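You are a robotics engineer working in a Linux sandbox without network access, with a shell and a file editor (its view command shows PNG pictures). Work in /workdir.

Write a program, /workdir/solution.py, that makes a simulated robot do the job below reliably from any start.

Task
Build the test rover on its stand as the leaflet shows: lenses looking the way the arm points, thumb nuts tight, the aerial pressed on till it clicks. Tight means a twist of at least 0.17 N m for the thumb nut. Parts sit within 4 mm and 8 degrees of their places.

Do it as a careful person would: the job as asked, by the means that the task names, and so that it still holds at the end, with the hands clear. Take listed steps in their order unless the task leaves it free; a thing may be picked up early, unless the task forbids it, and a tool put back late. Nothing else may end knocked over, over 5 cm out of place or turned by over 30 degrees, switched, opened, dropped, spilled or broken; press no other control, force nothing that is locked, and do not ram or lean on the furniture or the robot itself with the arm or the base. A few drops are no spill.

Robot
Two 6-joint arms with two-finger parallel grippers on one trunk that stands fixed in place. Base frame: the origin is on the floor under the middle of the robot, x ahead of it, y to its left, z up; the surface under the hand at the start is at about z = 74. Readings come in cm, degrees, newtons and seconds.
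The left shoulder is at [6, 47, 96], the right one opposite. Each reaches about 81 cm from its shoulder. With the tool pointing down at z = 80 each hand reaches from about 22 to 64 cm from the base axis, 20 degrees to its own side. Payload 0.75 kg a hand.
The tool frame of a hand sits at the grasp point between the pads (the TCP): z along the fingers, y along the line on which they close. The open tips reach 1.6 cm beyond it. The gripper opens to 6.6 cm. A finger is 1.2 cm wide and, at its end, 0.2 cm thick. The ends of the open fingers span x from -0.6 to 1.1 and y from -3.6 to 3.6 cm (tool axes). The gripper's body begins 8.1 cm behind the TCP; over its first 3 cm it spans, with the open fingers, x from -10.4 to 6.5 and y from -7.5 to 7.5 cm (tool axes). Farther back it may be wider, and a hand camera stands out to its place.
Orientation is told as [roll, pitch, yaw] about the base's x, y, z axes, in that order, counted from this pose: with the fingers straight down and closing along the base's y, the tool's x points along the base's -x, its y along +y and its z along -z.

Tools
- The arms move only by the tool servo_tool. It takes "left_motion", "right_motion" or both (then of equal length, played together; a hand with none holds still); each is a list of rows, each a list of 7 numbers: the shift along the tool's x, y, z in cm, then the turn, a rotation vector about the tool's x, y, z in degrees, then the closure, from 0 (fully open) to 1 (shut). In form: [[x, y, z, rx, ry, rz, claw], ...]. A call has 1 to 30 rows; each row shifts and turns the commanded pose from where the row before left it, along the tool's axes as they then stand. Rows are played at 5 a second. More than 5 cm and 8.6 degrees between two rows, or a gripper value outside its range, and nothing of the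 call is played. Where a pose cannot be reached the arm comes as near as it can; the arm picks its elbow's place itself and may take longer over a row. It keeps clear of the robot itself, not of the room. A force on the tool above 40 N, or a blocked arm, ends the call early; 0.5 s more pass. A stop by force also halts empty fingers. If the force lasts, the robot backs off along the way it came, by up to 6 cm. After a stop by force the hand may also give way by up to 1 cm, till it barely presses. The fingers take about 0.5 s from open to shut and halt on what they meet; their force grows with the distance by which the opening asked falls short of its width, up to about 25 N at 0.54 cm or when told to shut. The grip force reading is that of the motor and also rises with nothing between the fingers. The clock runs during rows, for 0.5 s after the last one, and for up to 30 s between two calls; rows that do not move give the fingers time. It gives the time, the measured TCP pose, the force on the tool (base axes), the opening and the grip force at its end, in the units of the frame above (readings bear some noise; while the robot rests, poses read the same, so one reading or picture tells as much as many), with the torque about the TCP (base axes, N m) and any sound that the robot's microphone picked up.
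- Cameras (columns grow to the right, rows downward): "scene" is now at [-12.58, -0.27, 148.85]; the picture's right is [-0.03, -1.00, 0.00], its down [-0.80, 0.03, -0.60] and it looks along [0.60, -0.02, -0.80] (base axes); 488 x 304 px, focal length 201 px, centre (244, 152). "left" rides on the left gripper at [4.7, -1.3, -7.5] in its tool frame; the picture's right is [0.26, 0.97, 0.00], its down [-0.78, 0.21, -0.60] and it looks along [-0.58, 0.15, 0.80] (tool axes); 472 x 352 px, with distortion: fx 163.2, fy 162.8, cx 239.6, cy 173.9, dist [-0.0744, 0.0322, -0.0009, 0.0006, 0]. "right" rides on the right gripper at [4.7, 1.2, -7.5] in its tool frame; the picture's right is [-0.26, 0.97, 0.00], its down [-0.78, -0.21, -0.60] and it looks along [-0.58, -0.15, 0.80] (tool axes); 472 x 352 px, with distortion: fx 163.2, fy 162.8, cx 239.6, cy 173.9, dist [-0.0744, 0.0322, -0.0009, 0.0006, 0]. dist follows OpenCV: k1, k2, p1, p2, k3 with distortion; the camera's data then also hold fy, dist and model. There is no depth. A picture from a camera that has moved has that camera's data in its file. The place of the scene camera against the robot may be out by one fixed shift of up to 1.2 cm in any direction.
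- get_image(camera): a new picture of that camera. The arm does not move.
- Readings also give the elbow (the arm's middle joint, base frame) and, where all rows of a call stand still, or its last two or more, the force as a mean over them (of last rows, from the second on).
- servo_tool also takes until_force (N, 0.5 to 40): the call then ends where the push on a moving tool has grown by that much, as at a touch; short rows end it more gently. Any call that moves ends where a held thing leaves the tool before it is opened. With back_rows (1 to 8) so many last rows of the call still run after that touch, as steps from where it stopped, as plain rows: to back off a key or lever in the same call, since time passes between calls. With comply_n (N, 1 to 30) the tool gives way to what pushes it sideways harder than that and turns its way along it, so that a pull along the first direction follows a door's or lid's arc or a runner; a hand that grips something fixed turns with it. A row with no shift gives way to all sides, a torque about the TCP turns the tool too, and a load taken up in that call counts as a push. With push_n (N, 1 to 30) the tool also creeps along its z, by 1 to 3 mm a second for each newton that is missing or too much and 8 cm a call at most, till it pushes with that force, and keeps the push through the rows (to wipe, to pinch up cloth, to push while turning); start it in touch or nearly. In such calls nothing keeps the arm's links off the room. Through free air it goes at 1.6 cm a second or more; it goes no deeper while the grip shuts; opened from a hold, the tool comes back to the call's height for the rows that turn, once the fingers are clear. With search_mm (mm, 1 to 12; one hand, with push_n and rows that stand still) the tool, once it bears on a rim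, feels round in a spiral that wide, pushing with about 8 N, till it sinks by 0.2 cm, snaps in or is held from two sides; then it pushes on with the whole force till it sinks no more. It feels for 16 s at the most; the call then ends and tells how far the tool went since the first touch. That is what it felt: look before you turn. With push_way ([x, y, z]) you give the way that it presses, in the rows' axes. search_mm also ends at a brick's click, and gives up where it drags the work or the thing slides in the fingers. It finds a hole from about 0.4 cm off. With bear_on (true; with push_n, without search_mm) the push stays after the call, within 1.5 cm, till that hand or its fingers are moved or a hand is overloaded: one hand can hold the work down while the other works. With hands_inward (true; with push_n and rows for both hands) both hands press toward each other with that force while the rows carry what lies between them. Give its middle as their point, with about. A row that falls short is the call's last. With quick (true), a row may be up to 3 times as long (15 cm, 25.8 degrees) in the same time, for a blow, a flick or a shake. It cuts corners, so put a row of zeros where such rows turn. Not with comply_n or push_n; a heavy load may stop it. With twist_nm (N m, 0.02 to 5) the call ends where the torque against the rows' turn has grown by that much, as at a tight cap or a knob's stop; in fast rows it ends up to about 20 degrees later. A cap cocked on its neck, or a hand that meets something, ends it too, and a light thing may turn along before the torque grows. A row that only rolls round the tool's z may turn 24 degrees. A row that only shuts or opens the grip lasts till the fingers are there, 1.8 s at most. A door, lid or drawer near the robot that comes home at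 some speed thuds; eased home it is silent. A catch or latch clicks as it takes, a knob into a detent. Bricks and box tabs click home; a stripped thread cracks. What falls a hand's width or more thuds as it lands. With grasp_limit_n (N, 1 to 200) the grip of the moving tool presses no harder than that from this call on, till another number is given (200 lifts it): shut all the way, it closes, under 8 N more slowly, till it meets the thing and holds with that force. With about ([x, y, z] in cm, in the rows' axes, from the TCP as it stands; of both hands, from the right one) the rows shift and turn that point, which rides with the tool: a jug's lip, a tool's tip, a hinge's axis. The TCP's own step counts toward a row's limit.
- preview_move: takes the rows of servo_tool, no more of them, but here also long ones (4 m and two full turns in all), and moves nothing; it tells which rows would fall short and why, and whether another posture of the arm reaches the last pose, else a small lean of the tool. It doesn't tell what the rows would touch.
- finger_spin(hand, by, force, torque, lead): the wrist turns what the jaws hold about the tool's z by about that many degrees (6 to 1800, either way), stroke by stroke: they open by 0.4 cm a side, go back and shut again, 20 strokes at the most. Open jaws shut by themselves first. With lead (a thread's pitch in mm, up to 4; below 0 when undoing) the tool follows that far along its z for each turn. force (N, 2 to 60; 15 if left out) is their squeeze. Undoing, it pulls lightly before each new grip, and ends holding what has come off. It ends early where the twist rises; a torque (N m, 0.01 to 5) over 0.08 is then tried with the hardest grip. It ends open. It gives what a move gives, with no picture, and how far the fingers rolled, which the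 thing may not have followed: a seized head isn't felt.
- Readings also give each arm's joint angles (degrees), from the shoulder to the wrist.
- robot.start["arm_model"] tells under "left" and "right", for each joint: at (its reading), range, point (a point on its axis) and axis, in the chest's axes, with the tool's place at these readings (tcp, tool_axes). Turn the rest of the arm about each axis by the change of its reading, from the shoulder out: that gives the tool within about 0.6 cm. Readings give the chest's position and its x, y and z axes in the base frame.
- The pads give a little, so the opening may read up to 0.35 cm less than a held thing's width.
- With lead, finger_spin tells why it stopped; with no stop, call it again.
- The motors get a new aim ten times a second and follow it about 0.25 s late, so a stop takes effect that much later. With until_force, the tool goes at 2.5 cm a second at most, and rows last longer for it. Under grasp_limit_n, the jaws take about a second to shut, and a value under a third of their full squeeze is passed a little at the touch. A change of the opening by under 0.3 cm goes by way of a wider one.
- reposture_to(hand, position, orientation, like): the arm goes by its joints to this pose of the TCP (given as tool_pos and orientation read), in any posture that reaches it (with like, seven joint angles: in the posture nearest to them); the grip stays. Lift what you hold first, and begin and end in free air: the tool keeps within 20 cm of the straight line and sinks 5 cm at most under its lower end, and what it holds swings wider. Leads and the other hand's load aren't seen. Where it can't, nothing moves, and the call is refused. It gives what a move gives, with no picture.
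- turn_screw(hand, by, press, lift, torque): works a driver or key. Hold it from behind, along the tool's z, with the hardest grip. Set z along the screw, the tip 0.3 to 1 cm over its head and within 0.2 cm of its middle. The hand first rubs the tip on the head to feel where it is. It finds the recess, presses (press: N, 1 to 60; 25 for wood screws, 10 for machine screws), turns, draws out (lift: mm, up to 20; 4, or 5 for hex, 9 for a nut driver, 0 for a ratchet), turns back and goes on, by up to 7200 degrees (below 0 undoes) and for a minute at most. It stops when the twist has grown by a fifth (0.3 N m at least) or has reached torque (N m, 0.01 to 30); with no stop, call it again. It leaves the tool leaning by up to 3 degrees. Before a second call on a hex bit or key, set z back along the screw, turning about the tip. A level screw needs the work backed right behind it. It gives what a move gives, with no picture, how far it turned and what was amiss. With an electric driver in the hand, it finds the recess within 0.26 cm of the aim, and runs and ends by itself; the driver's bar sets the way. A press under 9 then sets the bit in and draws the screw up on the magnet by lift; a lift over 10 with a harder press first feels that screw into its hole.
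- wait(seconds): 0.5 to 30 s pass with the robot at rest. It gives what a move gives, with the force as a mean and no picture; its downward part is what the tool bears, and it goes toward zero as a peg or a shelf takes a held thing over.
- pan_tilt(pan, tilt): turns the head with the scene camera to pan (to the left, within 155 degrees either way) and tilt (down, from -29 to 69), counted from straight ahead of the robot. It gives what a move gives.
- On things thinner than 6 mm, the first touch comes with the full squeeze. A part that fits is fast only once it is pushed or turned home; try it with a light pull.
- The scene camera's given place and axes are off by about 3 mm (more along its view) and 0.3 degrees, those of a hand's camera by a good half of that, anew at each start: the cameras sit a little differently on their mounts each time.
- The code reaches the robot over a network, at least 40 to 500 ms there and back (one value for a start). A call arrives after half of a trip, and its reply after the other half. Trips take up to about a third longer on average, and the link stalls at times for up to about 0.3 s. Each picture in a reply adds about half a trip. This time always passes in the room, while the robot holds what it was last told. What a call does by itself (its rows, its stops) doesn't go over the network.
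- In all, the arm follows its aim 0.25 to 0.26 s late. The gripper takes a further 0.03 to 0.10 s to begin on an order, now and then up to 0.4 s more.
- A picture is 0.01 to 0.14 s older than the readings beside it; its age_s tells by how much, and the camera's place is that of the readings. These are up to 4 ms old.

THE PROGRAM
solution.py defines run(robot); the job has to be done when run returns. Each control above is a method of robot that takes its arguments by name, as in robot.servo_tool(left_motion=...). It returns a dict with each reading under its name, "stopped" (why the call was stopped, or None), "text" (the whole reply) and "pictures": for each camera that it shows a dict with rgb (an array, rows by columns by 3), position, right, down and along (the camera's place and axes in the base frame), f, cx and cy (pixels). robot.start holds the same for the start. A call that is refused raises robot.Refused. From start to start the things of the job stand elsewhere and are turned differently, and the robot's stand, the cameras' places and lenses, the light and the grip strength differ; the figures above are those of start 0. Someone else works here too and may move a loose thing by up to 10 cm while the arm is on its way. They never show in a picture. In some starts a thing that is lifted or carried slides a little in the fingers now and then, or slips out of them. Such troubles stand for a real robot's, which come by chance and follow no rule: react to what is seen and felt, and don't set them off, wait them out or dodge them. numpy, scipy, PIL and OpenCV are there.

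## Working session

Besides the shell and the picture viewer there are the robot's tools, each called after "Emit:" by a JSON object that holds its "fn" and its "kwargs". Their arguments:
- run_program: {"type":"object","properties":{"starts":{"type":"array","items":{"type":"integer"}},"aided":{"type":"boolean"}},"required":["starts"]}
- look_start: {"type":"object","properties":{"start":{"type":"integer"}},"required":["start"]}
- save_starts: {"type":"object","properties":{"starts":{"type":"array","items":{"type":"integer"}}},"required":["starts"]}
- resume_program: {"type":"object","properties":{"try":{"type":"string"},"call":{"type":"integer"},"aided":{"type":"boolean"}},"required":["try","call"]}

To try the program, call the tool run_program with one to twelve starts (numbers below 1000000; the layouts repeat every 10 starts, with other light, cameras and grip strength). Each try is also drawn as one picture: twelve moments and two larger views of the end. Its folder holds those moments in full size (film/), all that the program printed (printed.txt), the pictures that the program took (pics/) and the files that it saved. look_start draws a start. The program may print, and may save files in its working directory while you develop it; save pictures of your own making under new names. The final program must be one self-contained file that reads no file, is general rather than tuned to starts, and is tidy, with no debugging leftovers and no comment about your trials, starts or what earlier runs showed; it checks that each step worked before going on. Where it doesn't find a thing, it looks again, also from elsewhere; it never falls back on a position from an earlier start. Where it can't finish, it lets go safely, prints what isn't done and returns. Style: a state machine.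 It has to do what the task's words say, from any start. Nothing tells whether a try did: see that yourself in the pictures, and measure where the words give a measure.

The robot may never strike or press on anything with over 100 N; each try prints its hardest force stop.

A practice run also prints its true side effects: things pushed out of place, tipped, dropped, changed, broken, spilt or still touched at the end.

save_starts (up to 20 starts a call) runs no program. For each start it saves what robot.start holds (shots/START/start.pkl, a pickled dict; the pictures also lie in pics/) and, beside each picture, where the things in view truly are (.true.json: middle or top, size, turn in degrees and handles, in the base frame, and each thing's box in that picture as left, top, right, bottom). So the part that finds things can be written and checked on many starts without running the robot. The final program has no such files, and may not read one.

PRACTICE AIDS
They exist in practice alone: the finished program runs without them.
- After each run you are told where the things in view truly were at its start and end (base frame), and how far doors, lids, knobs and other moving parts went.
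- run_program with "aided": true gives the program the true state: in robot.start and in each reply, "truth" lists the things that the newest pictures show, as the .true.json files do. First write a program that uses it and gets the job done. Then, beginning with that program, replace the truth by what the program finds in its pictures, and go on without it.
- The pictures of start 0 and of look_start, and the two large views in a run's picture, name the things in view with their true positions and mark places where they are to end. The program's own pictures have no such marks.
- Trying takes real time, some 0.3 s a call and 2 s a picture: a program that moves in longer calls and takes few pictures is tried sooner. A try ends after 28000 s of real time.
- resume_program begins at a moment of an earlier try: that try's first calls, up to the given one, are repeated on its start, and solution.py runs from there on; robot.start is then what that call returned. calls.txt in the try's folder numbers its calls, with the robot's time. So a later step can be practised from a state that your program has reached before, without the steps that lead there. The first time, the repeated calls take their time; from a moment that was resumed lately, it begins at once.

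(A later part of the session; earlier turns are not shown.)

Emit:
{"fn": "run_program", "kwargs": {"starts": [131,132,134,138]}}

```text
start 131: the program ran to its end; ended at 2683 s after 1742 calls; force stops 0; side effects: none; picture: runs/039_start131/film.png
truly, at the start (base frame, cm): rover chassis middle [42.0, 35.0, 78.1], turned -90.0 degrees; wheel leg middle [56.8, 43.7, 80.4], turned -90.0 degrees; wheel leg middle [56.8, 35.7, 80.4], turned -90.0 degrees; wheel leg middle [58.4, 19.6, 79.8], turned -154.0 degrees; wheel leg middle [63.2, 43.7, 80.4], turned 90.0 degrees; wheel leg middle [63.2, 35.7, 80.4], turned 90.0 degrees; wheel leg middle [63.2, 27.7, 80.4], turned 90.0 degrees; rover battery middle [34.1, -34.8, 76.5], turned 20.0 degrees; rover computer middle [38.5, -25.3, 76.5], turned -90.0 degrees; rover deck middle [60.5, -30.3, 76.3], turned -90.0 degrees; solar wing middle [47.3, -20.8, 76.7], turned -90.0 degrees; solar wing middle [47.3, -35.3, 76.7], turned -90.0 degrees; camera mast middle [39.0, 19.7, 80.8], turned -90.0 degrees; camera head middle [45.6, 17.0, 76.7], turned -89.0 degrees; dish aerial middle [43.7, -1.5, 77.3], turned -88.0 degrees; coring arm middle [32.4, 15.9, 75.0], turned 61.0 degrees
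truly, at the end (base frame, cm): rover chassis middle [55.4, 2.5, 82.6], turned -91.0 degrees; wheel leg middle [47.5, -4.6, 80.5], turned -91.0 degrees; wheel leg middle [47.6, 3.2, 80.5], turned -91.0 degrees; wheel leg middle [47.7, 11.0, 80.5], turned -91.0 degrees; wheel leg middle [63.3, 3.1, 80.5], turned 89.0 degrees; wheel leg middle [63.2, -4.7, 80.5], turned 89.0 degrees; wheel leg middle [63.4, 10.9, 80.5], turned 89.0 degrees; rover deck middle [55.4, 3.1, 85.3], turned -91.0 degrees; solar wing middle [46.9, 3.1, 85.8], turned -91.0 degrees; solar wing middle [63.8, 3.0, 85.8], turned 89.0 degrees; camera mast middle [52.3, -1.6, 90.2], turned 0.0 degrees; camera head middle [52.3, -2.0, 96.5], turned -90.0 degrees; dish aerial middle [58.4, 7.5, 86.7], turned -120.0 degrees; coring arm middle [55.3, -10.6, 83.2], turned -1.0 degrees; thumb nut middle [55.5, 11.8, 85.3], turned 87.0 degrees; thumb nut middle [55.4, -5.4, 85.3], turned -177.0 degrees

start 132: the program ran to its end; ended at 1217 s after 739 calls; force stops 2, the hardest at 53 N; side effects: none; picture: runs/039_start132/film.png
truly, at the start (base frame, cm): rover chassis middle [40.4, 28.7, 78.1], turned -132.0 degrees; wheel leg middle [57.8, 41.3, 78.8], turned -177.0 degrees; wheel leg middle [47.7, 11.2, 79.8], turned 93.0 degrees; wheel leg middle [63.0, 9.1, 79.8], turned 167.0 degrees; wheel leg middle [63.2, 33.7, 80.4], turned 90.0 degrees; wheel leg middle [63.2, 25.7, 80.4], turned 90.0 degrees; wheel leg middle [63.2, 17.7, 80.4], turned 90.0 degrees; rover battery middle [36.6, -49.5, 76.5], turned -150.0 degrees; rover computer middle [44.0, -20.1, 76.5], turned -179.0 degrees; rover deck middle [60.5, -40.3, 76.3], turned -90.0 degrees; solar wing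 middle [47.3, -30.8, 76.7], turned -90.0 degrees; solar wing middle [47.3, -45.3, 76.7], turned -90.0 degrees; camera mast middle [39.0, 9.7, 80.8], turned -90.0 degrees; camera head middle [45.1, -7.4, 76.7], turned 86.0 degrees; dish aerial middle [34.8, -7.0, 77.3], turned 42.0 degrees; coring arm middle [35.7, -26.6, 75.9], turned -31.0 degrees
truly, at the end (base frame, cm): rover chassis middle [42.3, 35.7, 78.1], turned -89.0 degrees; wheel leg middle [43.5, 0.9, 77.9], turned 25.0 degrees; wheel leg middle [47.3, 19.6, 77.4], turned -84.0 degrees; wheel leg middle [54.7, 11.7, 77.4], turned -4.0 degrees; wheel leg middle [63.3, 33.6, 80.4], turned 90.0 degrees; wheel leg middle [63.3, 25.6, 80.4], turned 90.0 degrees; wheel leg middle [63.3, 17.6, 80.4], turned 90.0 degrees; rover battery middle [36.7, -49.6, 76.5], turned -150.0 degrees; rover computer middle [44.1, -20.2, 76.5], turned -179.0 degrees; rover deck middle [60.6, -40.4, 76.3], turned -90.0 degrees; solar wing middle [47.4, -30.9, 76.7], turned -90.0 degrees; solar wing middle [47.4, -45.4, 76.7], turned -90.0 degrees; camera mast middle [39.1, 9.6, 80.8], turned -90.0 degrees; camera head middle [38.2, -40.3, 76.7], turned 0.0 degrees; dish aerial middle [34.9, -7.1, 77.3], turned 42.0 degrees; coring arm middle [35.8, -26.7, 75.9], turned -31.0 degrees

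start 134: the program ran to its end; ended at 2283 s after 1632 calls; force stops 0; side effects: none; picture: runs/039_start134/film.png
truly, at the start (base frame, cm): rover chassis middle [44.9, 9.4, 78.1], turned -85.0 degrees; wheel leg middle [56.8, 13.7, 80.4], turned -90.0 degrees; wheel leg middle [56.8, 5.7, 80.4], turned -90.0 degrees; wheel leg middle [56.8, -2.3, 80.4], turned -90.0 degrees; wheel leg middle [57.2, 22.0, 78.8], turned -93.0 degrees; wheel leg middle [63.2, 5.7, 80.4], turned 90.0 degrees; wheel leg middle [63.2, -2.3, 80.4], turned 90.0 degrees; rover battery middle [36.0, -62.0, 76.5], turned 19.0 degrees; rover computer middle [44.8, -25.7, 76.5], turned 4.0 degrees; rover deck middle [60.5, -60.3, 76.3], turned -90.0 degrees; solar wing middle [46.9, -56.7, 76.4], turned -112.0 degrees; solar wing middle [38.1, -74.3, 75.2], turned -88.0 degrees; camera mast middle [39.0, -10.3, 80.8], turned -90.0 degrees; camera head middle [45.6, -18.5, 76.7], turned 145.0 degrees; dish aerial middle [33.0, -39.2, 76.3], turned -4.0 degrees; coring arm middle [47.2, -38.9, 75.9], turned 153.0 degrees
truly, at the end (base frame, cm): rover chassis middle [55.7, -27.4, 82.6], turned -90.0 degrees; wheel leg middle [63.6, -18.9, 80.5], turned 90.0 degrees; wheel leg middle [47.9, -26.6, 80.5], turned -90.0 degrees; wheel leg middle [47.9, -18.8, 80.5], turned -90.0 degrees; wheel leg middle [47.8, -34.4, 80.5], turned -90.0 degrees; wheel leg middle [63.6, -26.7, 80.5], turned 90.0 degrees; wheel leg middle [63.6, -34.5, 80.5], turned 90.0 degrees; rover deck middle [55.8, -26.8, 85.3], turned -90.0 degrees; solar wing middle [47.4, -26.8, 85.8], turned -90.0 degrees; solar wing middle [64.3, -26.8, 85.8], turned 90.0 degrees; camera mast middle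 [52.8, -31.5, 90.2], turned 0.0 degrees; camera head middle [52.8, -31.9, 96.5], turned -89.0 degrees; dish aerial middle [58.9, -22.3, 86.7], turned 155.0 degrees; coring arm middle [55.7, -40.5, 83.2], turned 0.0 degrees; thumb nut middle [55.7, -35.3, 85.3], turned -173.0 degrees; thumb nut middle [55.8, -18.1, 85.3], turned 138.0 degrees

start 138: the program ran to its end; ended at 2021 s after 1461 calls; force stops 0; side effects: none; picture: runs/039_start138/film.png
truly, at the start (base frame, cm): rover chassis middle [37.0, 30.0, 78.1], turned -90.0 degrees; wheel leg middle [40.5, 9.3, 79.8], turned 2.0 degrees; wheel leg middle [51.8, 30.7, 80.4], turned -90.0 degrees; wheel leg middle [51.8, 22.7, 80.4], turned -90.0 degrees; wheel leg middle [47.5, 45.4, 79.8], turned 8.0 degrees; wheel leg middle [58.2, 30.7, 80.4], turned 90.0 degrees; wheel leg middle [58.2, 22.7, 80.4], turned 90.0 degrees; rover battery middle [39.5, -9.2, 76.5], turned -80.0 degrees; rover computer middle [29.6, -21.3, 76.5], turned 17.0 degrees; rover deck middle [55.5, -35.3, 76.3], turned -90.0 degrees; solar wing middle [42.3, -25.8, 76.7], turned -90.0 degrees; solar wing middle [42.3, -40.3, 76.7], turned -90.0 degrees; camera mast middle [34.0, 14.7, 80.8], turned -90.0 degrees; camera head middle [31.5, 4.0, 76.7], turned 54.0 degrees; dish aerial middle [40.5, 0.5, 77.3], turned 89.0 degrees; coring arm middle [26.1, -30.1, 74.9], turned -55.0 degrees
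truly, at the end (base frame, cm): rover chassis middle [50.5, -2.4, 82.6], turned -90.0 degrees; wheel leg middle [58.4, -1.8, 80.5], turned 90.0 degrees; wheel leg middle [42.7, 6.1, 80.5], turned -90.0 degrees; wheel leg middle [42.7, -1.7, 80.5], turned -90.0 degrees; wheel leg middle [42.6, -9.5, 80.5], turned -90.0 degrees; wheel leg middle [58.3, -9.6, 80.5], turned 90.0 degrees; wheel leg middle [58.4, 6.0, 80.5], turned 90.0 degrees; rover deck middle [50.5, -1.8, 85.3], turned -91.0 degrees; solar wing middle [42.0, -1.7, 85.8], turned -91.0 degrees; solar wing middle [58.9, -1.9, 85.8], turned 89.0 degrees; camera mast middle [47.4, -6.4, 90.2], turned 0.0 degrees; camera head middle [47.4, -6.8, 96.5], turned -90.0 degrees; dish aerial middle [43.6, 15.6, 77.3], turned 83.0 degrees; coring arm middle [26.1, -30.1, 74.9], turned -55.0 degrees; thumb nut middle [50.6, 6.9, 85.3], turned 117.0 degrees; thumb nut middle [50.5, -10.3, 85.3], turned 125.0 degrees
```

```bash
cd /workdir/dev; for s in 131 132 134 138; do echo "=== $s"; ./sm 039s$s | cut -c1-200 | tail -70; done
```

```text
=== 131
242 SEATED? chassis [-.1 -.2 .1 .01 -.01 .03]
407 SEATED? wheel leg [-.3 1.4 -0. .01 .03 .09]
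464 SEATED? wheel leg [-.9 1.7 -.4 .06 -.03 .05]
512 SEATED? wheel leg [.9 1.2 .1 -.01 -.03 .05]
565 SEATED? wheel leg [.5 -1.2 -.2 .02 -.05 -.09]
615 SEATED? wheel leg [.6 -1.4 -0. -0. -.04 -.03]
673 SEATED? wheel leg [.6 -1.6 .3 -.02 -.03 -.01]
731 SEATED? battery [-.1 .2 -.2 -.01 -0. -.02]
773 SEATED? computer [1.7 -1.3 -.9 .08 .11 .08]
841 SEATED? coring arm [2.6 -.5 .8 -.12 -.02 .24]
881 TROUBLE no free path in ['hand_over', 'travel', 'free_path']
928 SEATED? deck [.2 .4 .3 -.06 -.12 .04]
986 SEATED? thumb nut [-.9 .5 -0. .02 -.04 .51]
1175 SEATED? thumb nut [-.3 .1 -0. .1 -.01 .56]
1487 SEATED? solar wing [-.4 3.4 -.6 .13 -.05 -0.]
1539 SEATED? solar wing [-.3 -2.8 -.2 -.06 .03 .06]
1569 TEXT ['heard: snap']
1582 SEATED? red aerial [-.1 .3 -0. .01 -.03 .09]
1627 SEATED? dish [-.9 -.9 0. .09 -.06 .02]
1675 SEATED? mast [0. -.3 -.1 .03 -.03 -.02]
1713 SEATED? camera head [.5 -1.6 -.1 -.05 .1 -.01]
1718 END cpu 289
=== 132
42 TROUBLE stopped in row 12 (left hand): the force on the tool passed its limit at 53 N (the readings are from after the stop); the commanded pose is
54 SEARCH None (-.44, -.48)
120 TEXT ['stopped (right hand): the force on the tool passed its limit at 40 N (the readings are from after the stop); the commanded pose is now the 
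120 TROUBLE stopped (right hand): the force on the tool passed its limit at 40 N (the readings are from after the stop); the commanded pose is now the
126 TROUBLE no way to bring it there in ['plan']
134 TROUBLE no way to bring it there in ['plan']
171 TROUBLE no way to bring it there in ['plan']
178 TROUBLE no way to bring it there in ['plan']
183 TROUBLE no way to bring it there in ['plan']
190 TROUBLE no way to bring it there in ['plan']
196 TROUBLE no way to bring it there in ['plan']
204 TROUBLE no way to bring it there in ['plan']
333 TROUBLE it does not go in in ['fit', 'lower']
443 TROUBLE it does not go in in ['fit', 'lower']
554 TROUBLE it does not go in in ['fit', 'lower']
662 TROUBLE it does not go in in ['fit', 'lower']
739 TROUBLE it does not sit in ['check', 'verify']
739 END cpu 363
  File "/workdir/dev/rover.py", line 2216, in run
    DEV_TROUBLE(__import__("sys").exc_info()[1])  # DEV
    ~~~~~~~~~~~^^^^^^^^^^^^^^^^^^^^^^^^^^^^^^^^^
  File "/workdir/dev/harness.py", line 129, in tr
    if G['tr']>G.get('most',99): raise SystemError
                                 ^^^^^^^^^^^^^^^^^
SystemError
=== 134
220 SEATED? chassis [-0. -.3 .1 -.11 .03 .09]
248 TROUBLE the part is not where it was in ['hand_over', 'take']
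296 SEATED? wheel leg [1.5 -1.8 1.8 -.03 .09 .03]
410 SEATED? wheel leg [-.3 1.7 -0. -.03 .04 .16]
545 SEATED? wheel leg [-.6 1.9 -.2 .01 .02 .22]
584 SEATED? wheel leg [-0. 2.4 .6 -.09 -.04 .16]
628 SEATED? wheel leg [0. -2.7 .3 -.06 .05 .16]
724 SEATED? wheel leg [-.2 -1.2 -.1 -.01 .02 .12]
767 SEATED? battery [.8 -.8 .1 .06 .1 -.03]
817 SEATED? computer [2.1 1.7 1.1 -.1 .01 -.04]
898 SEATED? coring arm [.9 2.6 1. .15 .03 -.07]
945 SEATED? deck [-.1 .3 .1 .09 -.11 .08]
987 SEATED? thumb nut [.5 .2 0. .04 -.01 .54]
1108 SEATED? thumb nut [1. -1. -0. .01 .04 .4]
1268 SEATED? solar wing [.4 3.7 .1 .01 .01 .09]
1310 SEATED? solar wing [-.2 -4.2 -0. -.06 -0. .15]
1371 SEATED? dish [-1. 1.3 0. -.09 -.09 -.05]
1403 TEXT ['heard: snap']
1413 SEATED? red aerial [.6 -.1 -0. 0. .05 .03]
1530 SEATED? mast [.7 .3 .3 .02 .06 -.05]
1627 SEATED? camera head [1.8 -.6 .1 .04 .08 -.04]
1632 END cpu 329
=== 138
124 TROUBLE the part is not where it was in ['pick', 'take']
223 TROUBLE no way to bring it there in ['plan']
227 TROUBLE no way to bring it there in ['plan']
266 SEATED? chassis [-.1 -.2 -.1 -.14 .1 .06]
366 SEATED? wheel leg [1.1 1.4 -.4 -.01 0. .06]
416 SEATED? wheel leg [-.1 1.3 .4 .04 -.08 .06]
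457 SEATED? wheel leg [2.1 1.2 -.1 .04 -.06 -0.]
522 SEATED? wheel leg [.5 -2. .1 -.03 -.03 -.04]
564 SEATED? wheel leg [.3 -1.5 -.1 0. -.07 -.05]
641 SEATED? wheel leg [-.4 -1.2 -.4 .03 -.04 -.08]
683 SEATED? computer [1.2 -.8 -.6 -.03 .05 .08]
732 SEATED? battery [-.4 .4 .1 -.06 -.05 .06]
739 TROUBLE no way to bring it there in ['plan']
745 TROUBLE no way to bring it there in ['plan']
751 TROUBLE no way to bring it there in ['plan']
766 TROUBLE no way to bring it there in ['plan']
817 SEATED? deck [-.1 .1 -.1 -.05 -.06 .03]
872 SEATED? thumb nut [-.2 -.1 0. .03 -.02 .49]
1061 SEATED? thumb nut [-.1 .5 -0. .01 .03 .57]
1219 SEATED? solar wing [.2 3.3 .1 .06 -.03 .07]
1260 SEATED? solar wing [.1 -4. -0. -.07 0. .12]
1304 TEXT ['heard: snap']
1313 SEATED? red aerial [.3 -.1 -0. .03 .01 -.08]
1369 SEATED? mast [-.2 -.7 .5 .04 -.05 -.06]
1374 TROUBLE no way to bring it there in ['plan']
1378 TROUBLE no way to bring it there in ['plan']
1382 TROUBLE no way to bring it there in ['plan']
1386 TROUBLE no way to bring it there in ['plan']
1455 SEATED? camera head [-.7 .5 -0. 0. -.05 -.01]
1461 END cpu 303
```

View /workdir/runs/039_start131/film.png

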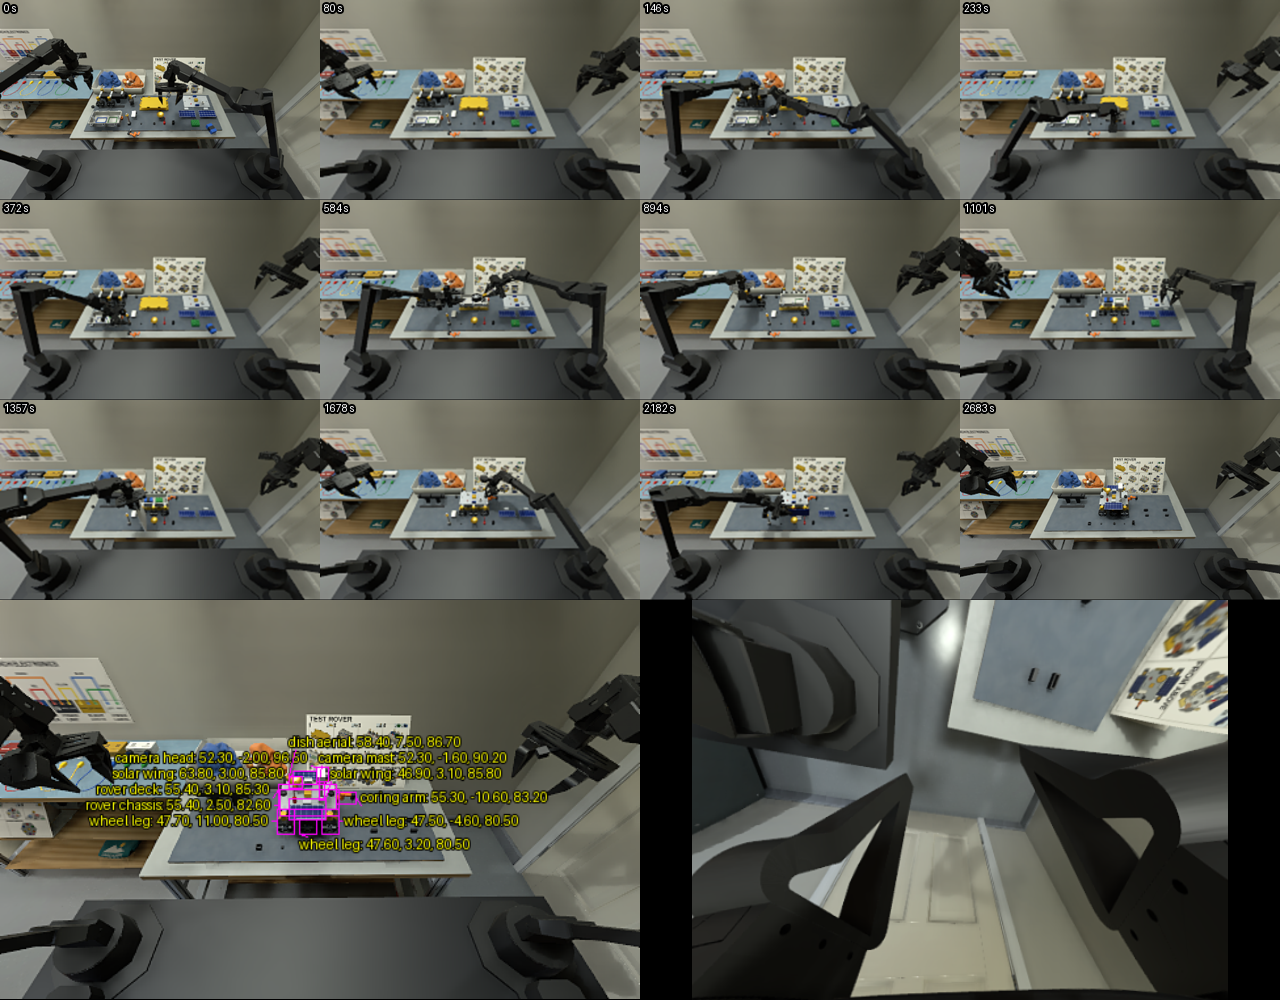

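```bash
cd /workdir/dev; tail -5 ../runs/039_start131/printed.txt | cut -c1-300;  tail -5 ../runs/039_start134/printed.txt | cut -c1-300; ./l2 039s132 0 135 | cut -c1-220
```

```text
[1717 2678s 2970s] CHOOSE None  (0, 0)
[1717 2678s 2970s] FINISH None  (0, 0)
[1718 2683s 2972s]     travel left [  0 -25 100   0 100 160] dq [ 0.22 -0.33 -0.11 -0.    0.32 -0.11]
[1718 2683s 2972s] END cpu 289
                                                                                                                                                                                                                                                                                                            
[1631 2280s 2588s] CHOOSE None  (0, 0)
[1631 2280s 2588s] FINISH None  (0, 0)
[1632 2282s 2589s]     travel right [  0 -25 100   0 100  24] dq [-0.05 -0.57  0.35  0.11 -0.06 -0.18]
[1632 2282s 2589s] END cpu 329
                                                                                                                                                                                                                                                                                                            
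0 SURVEY None None
1 look 1 left .55 c3.5 2.66
2 look 2 right .65 c2.7 1.39
7 look 3 left .51 c.2 .31
9 look 4 left .48 c.8 .32
11 look 5 left .40 c.0 .00
13 look 6 left none c.0 .00
15 look 7 left .41 c.0 .00
17 look 8 left .40 c.0 .00
19 look 9 left .62 c.5 .33
21 look 10 left .42 c.0 .00
24 look 11 right .59 c.4 .23
26 look 12 right .46 c.0 .00
28 look 13 right .43 c.0 .00
30 look 14 right .62 c1.0 1.42
32 look 15 right none c.0 .00
34 look 16 right .57 c1.1 1.27
34 admit chassis [-15.7 26.8 3.] .89 up 1.00
34 admit deck [4.7 -43.4 1.1] .90 up 1.00
34 admit solar wing [-8.4 -48.4 .4] .91 up 1.00
34 admit solar wing [-11. -32.6 1.4] .74 up 1.00
34 admit wheel leg [7.2 23.9 5.3] .87 up 1.00
34 admit wheel leg [7.2 31.9 5.3] .90 up 1.00
34 admit wheel leg [6.9 7.4 4.5] .75 up 1.00
34 admit wheel leg [-8.4 9.3 4.6] .83 up 1.00
34 admit wheel leg [7.2 16. 5.] .63 up 1.00
34 admit wheel leg [1.5 39.1 4.3] .68 up .99
34 admit battery [-19.5 -52.5 .5] .94 up 1.00
34 admit computer [-12.1 -22. 1.5] .73 up 1.00
34 admit coring arm [-20.4 -28.3 .8] .95 up -.00
34 admit dish [-21.4 -9. 2.3] .96 up 1.00
34 admit mast [14. 3.5 .8] .60 up .22
34 admit red aerial [-17.1 -16.2 4.] .95 up 1.00
34 admit camera head [-11. -9.2 1.6] .89 up 1.00
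34 admit thumb nut [9. -5.8 .9] .97 up 1.00
34 admit thumb nut [-23.1 11.8 -.3] .89 up .73
37 look 17 left .72 c.3 .26
39 look 18 left .62 c.5 .63
41 look 19 left .68 c.5 .48
41 admit thumb nut [-23.1 12.2 -.1] .87 up .63
42 STOPPED stopped in row 12 (left hand): the force on the tool passed its limit at 53 N (the readings are from after the stop); the command
42 TROUBLE stopped in row 12 (left hand): the force on the tool passed its limit at 53 N (the readings are from after the stop); the command
45 look 20 left .49 c.7 .60
47 look 21 left .59 c.4 .15
47 admit wheel leg [1.7 39.6 3.8] .82 up 1.00
49 look 22 left .58 c.4 .14
51 look 23 left .59 c.3 .06
54 look 24 left .55 c.3 .13
54 admit wheel leg [-1.4 9.4 2.4] .84 up -.28
54 SEARCH None (-.44, -.48)
56 look 25 left .70 c.3 .09
58 look 26 left .85 c.2 .16
60 look 27 left .61 c.2 .11
62 look 28 left .72 c.2 .07
64 look 29 left .66 c.0 .04
66 look 30 left .65 c.1 .05
68 look 31 left .61 c.3 .19
70 look 32 left .64 c.2 .07
74 look 33 right .75 c1.7 .49
76 look 34 right .63 c.2 .25
78 look 35 right .59 c.3 .19
80 look 36 right .62 c.5 .59
82 look 37 right .62 c.4 .06
85 look 38 right .77 c.2 .12
88 look 39 left .61 c.2 .08
90 look 40 left .54 c.1 .07
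92 look 41 left .72 c.2 .13
92 admit wheel leg [-8.8 18.2 2.1] .91 up -.29
94 look 42 left .72 c.2 .10
96 look 43 left .62 c.1 .07
98 look 44 left .63 c.1 .09
98 admit wheel leg [7.1 16. 5.2] .80 up 1.00
100 look 45 left .70 c.1 .03
102 look 46 left .78 c.2 .06
104 look 47 left .67 c.3 .34
106 look 48 left .74 c.1 .15
106 INSPECT camera head aside (-.44, -.48)
109 look 49 right .75 c.3 .08
111 look 50 right .82 c.4 .15
111 admit camera head [-10.9 -9.1 1.6] .86 up 1.00
111 PICK camera head aside (-.44, -.48)
113 look 51 right .75 c.5 .25 1.01/90 m[-0. -.1 -.5 .01 -.12 -.01] 
115 approach r err [0. .1 -.6 .04 .08 -.03]
116 look 52 right .74 c.1 .08 1.01/93 m[-.1 .1 -0. -.01 .02 -0.] 
120 STOPPED stopped (right hand): the force on the tool passed its limit at 40 N (the readings are from after the stop); the commanded pose 
120 TEXT ['stopped (right hand): the force on the tool passed its limit at 40 N (the readings are from after the stop); the commanded pose i
120 approach r err [.5 .4 0. -.35 .38 .81]
120 TROUBLE stopped (right hand): the force on the tool passed its limit at 40 N (the readings are from after the stop); the commanded pose 
121 INSPECT thumb nut aside (-.44, -.48)
124 look 53 right .60 c.2 .08
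126 look 54 right .82 c.6 .15
126 admit thumb nut [9.1 -5.8 .9] .97 up 1.00
126 route inf (0.3s) []
126 TROUBLE no way to bring it there in ['plan']
126 INSPECT wheel leg aside (-.44, -.48)
129 look 55 left .60 c.1 .08
132 look 56 left .72 c.1 .02
134 look 57 left .65 c.2 .09
134 admit wheel leg [-1.4 9.3 2.3] .86 up -.29
134 route inf (1.2s) []
134 TROUBLE no way to bring it there in ['plan']
134 INSPECT camera head aside (-.44, -.48)
```

```bash
cd /workdir; cat src/80_build.py
```

```text
# ---------------------------------------------------------------- the state machine

NUT_OPENING, RAKE_STROKE = 4.2, 7
MOST_TROUBLES = 7
# What a part is taken for.
FIT, ASIDE, RAKE = range(3)


class Builder:
    """Each state is a method that does one step and gives the next state."""

    def __init__(self, robot):
        self.robot, self.world, self.mover, self.scout = robot, None, None, None
        self.job = self.part = self.route = self.stranded = None
        self.purpose, self.troubles, self.toppling, self.unfound = FIT, Counter(), [], 0

    def run(self, state):
        while state:
            try:
                state = state()
            except (Trouble, ValueError, self.robot.Refused):
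                DEV_TROUBLE(__import__("sys").exc_info()[1])  # DEV
                self.troubles[self.task] += 1
                excess = self.troubles[self.task] - MOST_TROUBLES
                state = self.recover if excess < 5 else self.let_go if excess < 8 else self.report

    # ---- bookkeeping

    @property
    def task(self):
        """What a trouble counts against."""
        return self.part if self.part and self.purpose != FIT else self.job

    def route_to_seat(self, part, job, regrips=3):
        return Planner(self.world, part, shift(z=job.kind.proud) @ self.world.seat(job) @ job.kind.twins).route(regrips)

    def route_aside(self, part):
        """The way to a free holder or, failing that, to a place on the mat where it can be taken again."""
        ghosts = [self.world.ghost(job) for job in self.world.open_jobs()]
        found = [Planner(self.world, part, vacant(self.world, part, part.kind.homes), ghosts).route(0)]
        for room, regrips in ((3.5, 0), (2, 0), (1, 0), (1.5, 3)):
            if found[-1][0] > 20:
                found.append(Planner(self.world, part, resting_poses(self.world, part, room, ghosts), ghosts).route(regrips))
        return min(found, key=lambda way: way[0])

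    def route_to_rake(self):
        starts = rake_line(self.world, self.stranded)
        planner = Planner(self.world, self.part, starts @ MAST.twins)
        planner.costs[1:] += Planner(self.world, self.part, starts @ shift(RAKE_STROKE) @ MAST.twins).costs[1:] / 2
        return planner.route()

    def first_of(self, parts, jobs):
        """Shares out parts among jobs. The hardest goes first, while the easy seats can still serve as holders."""
        costs = np.array([[min(self.route_to_seat(part, job, 0)[0], 20) if part.kind is job.kind else 999
                           for job in jobs] for part in parts])
        blocks = np.array([[clearance([self.world.ghost(job)], carry(part.pose, part.shape.edges), 0, 2) < 1.5
                            for job in jobs] for part in parts])
        hindered = blocks.sum(0) > blocks

        def urgency(pair):
            part, job = parts[pair[0]], jobs[pair[1]]
            far = norm(self.world.seat(job)[:3, 3] - part.centre) / 10 + self.world.seat(job)[0, 3] / 5
            balancing = part.kind is LEG and part.pose[2, 2] > 0.98 and part.pose[2, 3] < 7.8
            return (costs[pair] < 999, -(part.moves // 3), not hindered[pair], blocks[pair[0]].any(), balancing,
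                    costs[pair] + far - 5 * self.troubles[job] - 8 * part.moves)

        row, column = max(zip(*linear_sum_assignment(costs + 30 * hindered * blocks.any(1)[:, None])), key=urgency)
        return parts[row], jobs[column]

    def begin(self, part, purpose):
        self.part, self.purpose = part, purpose
        part.moves += 1
        return self.plan if part.kind.at_home(part.pose) and part.moves == 1 else self.inspect

    # ---- states

    def survey(self):
        picture, fixed = self.robot.start["pictures"]["scene"], World([]).fixed
        for pan in (0, -20, 20, None):
            base = find_bench(picture, fixed)
            if base is not None:
                break
            if pan is None:
                print("Not done: the stand was not found, so nothing is built.")
                return None
            self.robot.pan_tilt(pan=pan, tilt=48)
            picture = self.robot.get_image(camera="scene")["pictures"]["scene"]
        self.world = World([Arm(side, self.robot.start, base) for side in ("left", "right")], base)
        self.mover = Mover(self.robot, self.world)
        self.scout = Scout(self.mover)
        for arm in self.world.arms:
            self.mover.look(arm)
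        for _ in range(2):
            self.scout.search()
        self.toppling = unsteady(self.world)
        return self.begin(self.toppling.pop(0), ASIDE) if self.toppling else self.choose

    def choose(self):
        """Takes a job of the first open step, after clearing away what would hinder it."""
        self.part = None
        jobs = [job for step in self.world.open_steps()[:1] for job in step if self.troubles[job] < MOST_TROUBLES]
        if (not jobs or jobs[0].kind is DECK) and not all(part.reviewed for part in self.world.fitted):
            return self.review
        if not jobs:
            return self.finish
        for part in self.world.fitted:
            if part.job in jobs:
                self.part, self.job = part, part.job
                return self.tighten
        self.job = jobs[0]
        self.scout.follow_up()
        if self.world.missing > self.unfound:
            return self.search
        self.unfound = self.world.missing
        for part in sorted(self.world.loose, key=lambda part: part.moves):
            if part.moves < 4 and in_the_way(self.world, part):
                return self.begin(part, ASIDE)
        parts = [part for part in self.world.loose if any(part.kind is job.kind for job in jobs)]
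        if not parts:
            self.troubles[self.job] += 2
            return self.search
        part, self.job = self.first_of(parts, jobs)
        return self.begin(part, FIT)

    def search(self):
        self.scout.search()
        self.unfound = self.world.missing
        return self.choose

    def inspect(self):
        if not self.scout.inspect(self.part):
            raise Trouble("the part is not where it was")
        return self.plan

    def plan(self):
        part, held = self.part, self.world.holder(self.part)
        if self.purpose == FIT and not held and part.kind is not WHIP and self.world.sits(part, self.job):
            part.job = self.job
            return self.choose
        if self.purpose == RAKE:
            _, self.route = self.route_to_rake()
        else:
            _, self.route = self.route_to_seat(part, self.job) if self.purpose == FIT else self.route_aside(part)
        if part.kind is NUT and not held and part.centre[0] > 6 and abs(part.centre[1]) < 14 and part.pushes < 8:
            for mast in self.world.loose if part.shunned or not self.route else ():
                if mast.kind is MAST:
                    self.stranded, part.shunned = part, []
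                    return self.begin(mast, RAKE)
        if not self.route:
            if held and self.purpose == RAKE:
                self.purpose = ASIDE
            raise Trouble("no way to bring it there")
        if not held:
            return self.pick
        last = (self.fit, self.set_down, self.rake)[self.purpose]
        return {AIR: self.hand_over, REST: self.set_down, SEAT: last}[self.route[0].station.role]

    def pick(self):
        arm = self.route[0].arm
        self.mover.park(self.world.other(arm))
        self.take(self.route[0])
        clear = shift(z=lift_for(self.world, self.part, self.part.pose)) @ arm.tool
        depth = Descent(self.mover, arm, self.part.pose).depth
        if depth:
            self.mover.draw(arm, depth - 0.4)
        self.mover.slide(arm, clear)
        if (clear - arm.tool)[2, 3] > 1.3:
            self.mover.draw(arm, (clear - arm.tool)[2, 3] - 0.4)
        self.watch(arm)
        while self.toppling:
            self.scout.inspect(self.toppling.pop())
        return self.plan

    def hand_over(self):
        (giver, _, _, station), stage = self.route[:2]
        self.mover.park(stage.arm)
        self.mover.travel(giver, giver.solve(station.pose @ giver.grip))
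        self.watch(giver)
        self.take(stage)
        self.mover.open(giver, giver.width + PLAY + 0.3)
        self.mover.slide(giver, giver.tool @ shift(z=-STAND_OFF))
        self.mover.park(giver)
        self.watch(stage.arm)
        return self.plan

    def set_down(self):
        arm, _, _, station = self.route[0]
        if station.role == REST:
            self.part.shunned.append(arm.grip)
            self.troubles[self.task] += 0.4
        self.lower(arm, station.pose)
        if self.release(arm) < 0.55:
            self.part.misses = 2
        return self.choose if station.role == SEAT else self.inspect if self.part.misses else self.plan

    def rake(self):
        """Pushes a nut that no hand can get at along the back of the stand, with the foot of the mast."""
        (arm, _, _, station), nut, mover = self.route[0], self.stranded, self.mover
        way = rake_line(self.world, nut)[:3, 0]
        mover.park(self.world.other(arm))
        mover.travel(arm, arm.solve(shift(z=7) @ station.pose @ arm.grip))
        if not nut.pushes:
            self.post_lookout(arm)
        for height in (2.5, 0):
            self.watch(arm)
            mover.park(self.world.other(arm))
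            mover.slide(arm, shift(z=height + 0.5) @ station.pose @ arm.grip)
        mover.approach(arm, [station.pose @ arm.grip] * 2)
        mover.slide(arm, shift(*RAKE_STROKE * way) @ station.pose @ arm.grip, 0.12)
        mover.slide(arm, shift(*8 * EZ - way) @ arm.tool)
        nut.pose, nut.pushes = shift(*(RAKE_STROKE - 1) * way) @ nut.pose, nut.pushes + 1
        if not self.scout.inspect(nut) or nut.pushes >= 8 or pick_cost(self.world, nut, nut.pose) < 9:
            self.purpose = ASIDE
        return self.plan

    def fit(self):
        self.lower(self.route[0].arm, self.route[0].station.pose)
        return self.click if self.part.kind is WHIP else self.check

    def click(self):
        """Presses the aerial on, harder and harder, till it clicks."""
        for _ in range(7):
            self.mover.press(self.world.holder(self.part), self.part.centre, 3)
            if self.mover.clicked:
                self.part.fast = True
                return self.check
        raise Trouble("it does not click")

    def check(self):
        self.part.job, self.part.reviewed = self.job, self.part.kind in (DECK, NUT)
        if self.release(self.world.holder(self.part)) < 0.55 or not self.world.sits(self.part, self.job):
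            self.verify(self.part)
        return self.choose

    def review(self):
        """Looks over what is fitted, before the deck covers it and at the end."""
        parts, views = [part for part in self.world.fitted if not part.reviewed], []
        for part in parts:
            self.world.loosen([part], spread(1, 0.08))
        for y in (7, -7):
            views += self.scout.view(np.array([0, y, 9]), 24, views)
        for part in parts:
            self.job, part.reviewed = part.job, True
            if part.kind is WHIP and not self.mover.clicked:
                part.job, part.fast = None, False
            elif part.misses or not self.world.sits(part, part.job):
                self.verify(part)
        return self.choose

    def tighten(self):
        """Screws the nut down, stroke by stroke, till it holds against more than the twist that counts as tight."""
        nut, mover = self.part, self.mover
        arm, grips = widest_swing(self.world, nut, NUT_OPENING)
        mover.park(self.world.other(arm))
        mover.open(arm, NUT_OPENING)
        mover.travel(arm, arm.solve(shift(*nut.pose[:3, 3] + 2 * EZ) @ grips[0]))
        if self.look(arm) < 0.5:
            self.verify(nut)
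            raise Trouble("the nut was not seen")
        turned, stalls = 0, 0
        while stalls < 3 and turned < 3100:
            angle, stalled = self.stroke(arm, grips, (0, 1 / 3, 2 / 3)[stalls], 1, 0.21)
            turned, stalls = turned + angle, (stalls + 1 if angle < 60 else 1) if stalled else 0
        nut.fast = stalls == 3 or any(self.stroke(arm, grips, 0.5, 0.5, 0.17)[1] for _ in range(4))
        mover.slide(arm, shift(z=2) @ arm.tool @ shift(z=-3))
        self.world.loosen([nut], spread(0, (0, 0, 0.4)))
        self.world.nudge()
        mover.look(arm)
        DEV_SAY("  NUT at", (nut.pose - self.world.seat(self.job))[:3, 3], turned, stalls, nut.fast)  # DEV
        if not nut.fast:
            raise Trouble("the nut does not get tight")
        return self.choose

    def recover(self):
        """Gets the hands clear, and goes on with what they still hold."""
        holder = self.world.holder(self.part)
        if holder and holder.width < max(self.part.kind.thinnest - 0.35, 0.03):
            holder.part, holder, self.part.misses = None, None, 2
        for arm in sorted(self.world.arms, key=lambda arm: arm is holder):
            self.mover.withdraw(arm)
        self.world.nudge()
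        self.world.loosen([self.world.stand] + self.world.fitted, SHOVED / 10)
        if not holder:
            return self.choose
        if self.troubles[self.task] >= MOST_TROUBLES:
            self.purpose = ASIDE
        self.watch(holder)
        return self.plan

    def let_go(self):
        """Lets a part that can be brought nowhere down till it rests."""
        arm = self.world.holder(self.part)
        if arm:
            Descent(self.mover, arm, shift(z=-30) @ self.part.pose).sink(0, 0.3)
            self.release(arm)
        return self.finish

    def finish(self):
        for arm in self.world.arms:
            self.mover.park(arm)
        return self.report

    def report(self):
        for name, count in Counter(job.kind.name for step in self.world.open_steps() for job in step).items():
            print(f"Not done: {count} x {name}")

    # ---- handling

    def opening(self, tool, width):
        """The widest opening for which there is room on the way to a grip."""
        widths = np.minimum(width + np.array([PLAY, 1.7, 2.4, 3.4]), WIDE_OPEN)
        tools = tool @ frame(position=np.outer((0, -1.5, -3, -STAND_OFF), EZ))
        gaps = hand_gaps(self.world.obstacles(), tools[:, None], widths, 0.8).min(0)
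        return widths[gaps > gaps.max() - 0.05][-1]

    def backing(self, *contours):
        """How well pictures bear out the part's pose."""
        backings, counts = zip((0.6, 8), *(contour.backing(self.part) if contour else (0, 99) for contour in contours))
        return np.average(backings, weights=np.minimum(counts, 80))

    def look(self, arm):
        return self.backing(self.mover.look(arm))

    def post_lookout(self, arm):
        """Brings the other hand to where its camera sees the held part from a new side."""
        before = [eye.frames(eye.joints)[2][:3, 3] for eye in self.world.arms]
        for distance in (16, 19, 23, 28):
            if self.scout.face(self.part.pose[:3, 3], distance, before, [self.world.other(arm)]):
                break

    def watch(self, arm, pushed=False):
        """Looks at what the hand holds, which may have slid or swung in the fingers. A lookout looks too."""
        before, eyes = arm.grip, [eye for eye in (arm, self.world.other(arm)) if eye is arm or not eye.parked]
        self.world.loosen([self.part], arm.slack(4 if pushed else 1.5, 0.25))
        seen = [contour for contour in map(self.mover.look, eyes) if contour and contour.backing(self.part)[1] > 10]
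        if seen and self.backing(*seen) < 0.68 and self.scout.find_in_hand(arm, seen):
            self.world.restart(self.part, arm.slack())
            seen = list(map(self.mover.look, eyes))
        self.part.proven |= self.backing(*seen) > 0.75
        if angle_between(before, arm.grip) > 12:
            raise Trouble("it has turned in the fingers")

    def take(self, stage):
        arm, part, mover = stage.arm, self.part, self.mover
        giver = self.world.holder(part)
        mover.open(arm, stage.width + 1.5 if giver else self.opening(part.pose @ stage.grip, stage.width))
        mover.travel(arm, arm.solve(part.pose @ stage.grip @ shift(z=-STAND_OFF)))
        part.shunned.append(stage.grip)
        for backs in ((4.2, 2.8), (1.7, 0.7, 0)):
            self.world.loosen([part], NUDGED)
            if self.look(arm) < 0.5:
                raise Trouble("the part is not where it was")
            mover.approach(arm, [part.pose @ stage.grip @ shift(z=-back) for back in backs])
        mover.send(arm, [arm.aim] * 5, np.r_[np.linspace(arm.claw, claw_for(stage.width - 0.4), 4)[1:], 1, 1])
        if not max(stage.width - 0.6, 0.03) < arm.width < stage.width + 0.3:
            raise Trouble("the grip missed")
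        part.shunned.pop()
        if giver:
            giver.part = None
        off = twist_between(np.eye(4), inverse(part.pose @ stage.grip) @ arm.tool, np.zeros(3))
        arm.part, arm.grip = part, stage.grip @ screw(off * (0, 1, 0, 1, 0, 1))
        self.world.restart(part, arm.slack())

    def lower(self, arm, pose):
        """Brings the held part over a place and down into it, feeling for the hole where it meets the rim."""
        mover, way = self.mover, Descent(self.mover, arm, pose)
        mover.park(self.world.other(arm))
        lift = lift_for(self.world, self.part, way.target)
        hovers = arm.solve(np.array([way.tool_at(height) for height in (max(lift, way.depth + 3), lift)]))
        mover.travel(arm, hovers[int(np.isinf(strain(hovers[0])))])
        self.watch(arm)
        if way.height > way.depth + 3.5:
            mover.slide(arm, way.tool_at(way.depth + 2.8))
        mover.approach(arm, [way.tool_at(way.depth + height) for height in (HOVER, 1.6)])
        if way.depth:
            self.post_lookout(arm)
        self.watch(arm)
        for attempt in range(12):
            way.sink(way.depth - 0.6, way.give if way.depth else 0.3)
            if not way.depth and way.height < 0.4 + 0.4 * attempt:
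                return
            self.world.nudge(0.25)
            self.watch(arm, way.lag > 0.15)
            if way.height < way.depth - 0.35 and self.push_home(way):
                return
            way.missed()
            if attempt % 3 == 1 and way.depth:
                self.post_lookout(arm)
            if attempt % 3 == 1 or self.part.kind is HEAD:
                self.world.nudge(0.25)
                self.watch(arm)
        self.part.shunned.append(arm.grip)
        raise Trouble("it does not go in")

    def push_home(self, way):
        """Takes a part that has entered its hole to the bottom, shaking it where it binds. Tells whether it is there."""
        for _ in range(3):
            way.sink(-0.3, way.give + 0.15)
            if way.height > 0.15:
                self.mover.wiggle(way.arm)
            self.world.nudge()
            self.watch(way.arm, True)
            if not 0.22 < way.height < way.depth - 0.3:
                break
            way.ease(shift(z=way.height) @ way.target @ way.arm.grip)
        return way.height < min(way.depth - 0.3, 0.4)

    def release(self, arm):
        """Lets go and draws back. Gives how well a picture bears out that the part has stayed."""
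        part, mover = self.part, self.mover
        arm.part = None
        self.world.restart(part, spread(2, 0.15))
        self.world.nudge()
        mover.relax(arm)
        mover.park(self.world.other(arm))
        mover.open(arm, self.opening(arm.tool, arm.width + 0.2))
        back = straight(arm, arm.tool, arm.tool @ shift(z=-STAND_OFF))
        if self.world.room(arm, back[2:], 1).min() > -0.05:
            mover.trace(arm, [back], 0.3)
        else:
            mover.withdraw(arm)
        return self.look(arm)

    def verify(self, part):
        """Looks at a fitted part from two sides, and then afresh, before it counts as loose again."""
        self.world.loosen([part], spread(2, 0.15))
        views, part.misses = [], 1
        for distance in (21, 23):
            views += self.scout.view(part.centre, distance, views)
        if (part.misses or not self.world.sits(part, part.job)) and not (self.scout.inspect(part) and self.world.sits(part, part.job)):
            part.job, part.fast = None, not part.kind.proud
            raise Trouble("it does not sit")

    def stroke(self, arm, grips, share, pace, twist):
        """Grips the nut so far into the swing and turns it on. Gives the angle, and whether the twist stopped it."""
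        mover, tools = self.mover, shift(*self.world.seat(self.job)[:3, 3] + 0.4 * EZ) @ grips
        first = int(share * len(grips))
        back = np.linspace(angle_between(grips, arm.tool).argmin(), first, 12).round().astype(int)
        over = arm.solve(shift(z=1.8) @ tools[back])
        mover.trace(arm, [np.array([arm.joints, over[0]]), over], (0.5, 2.5), quick=True)
        mover.approach(arm, [shift(z=height) @ tools[first] for height in (0.8, 0)])
        mover.open(arm, 0)
        if abs(arm.width - NUT.holds[0].width) > 0.5:
            raise Trouble("the grip missed")
        try:
            mover.trace(arm, [arm.solve(tools[first:])], pace, twist_nm=twist)
            stalled = False
        except Stopped:
            stalled = True
        angle = 6 * (angle_between(grips, arm.tool).argmin() - first)
        DEV_SAY("  stroke", first, angle, len(grips), stalled, (arm.tool - tools[first + angle // 6])[:3, 3], arm.width, mover.reply[arm.side + "_moment"], (mover.reply["stopped"] or "")[10:90])  # DEV
        mover.open(arm, NUT_OPENING)
        return angle, stalled


def run(robot):
    builder = Builder(robot)
    builder.run(builder.survey)
DEV_TROUBLE = DEV_SAY = print  # DEV
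```

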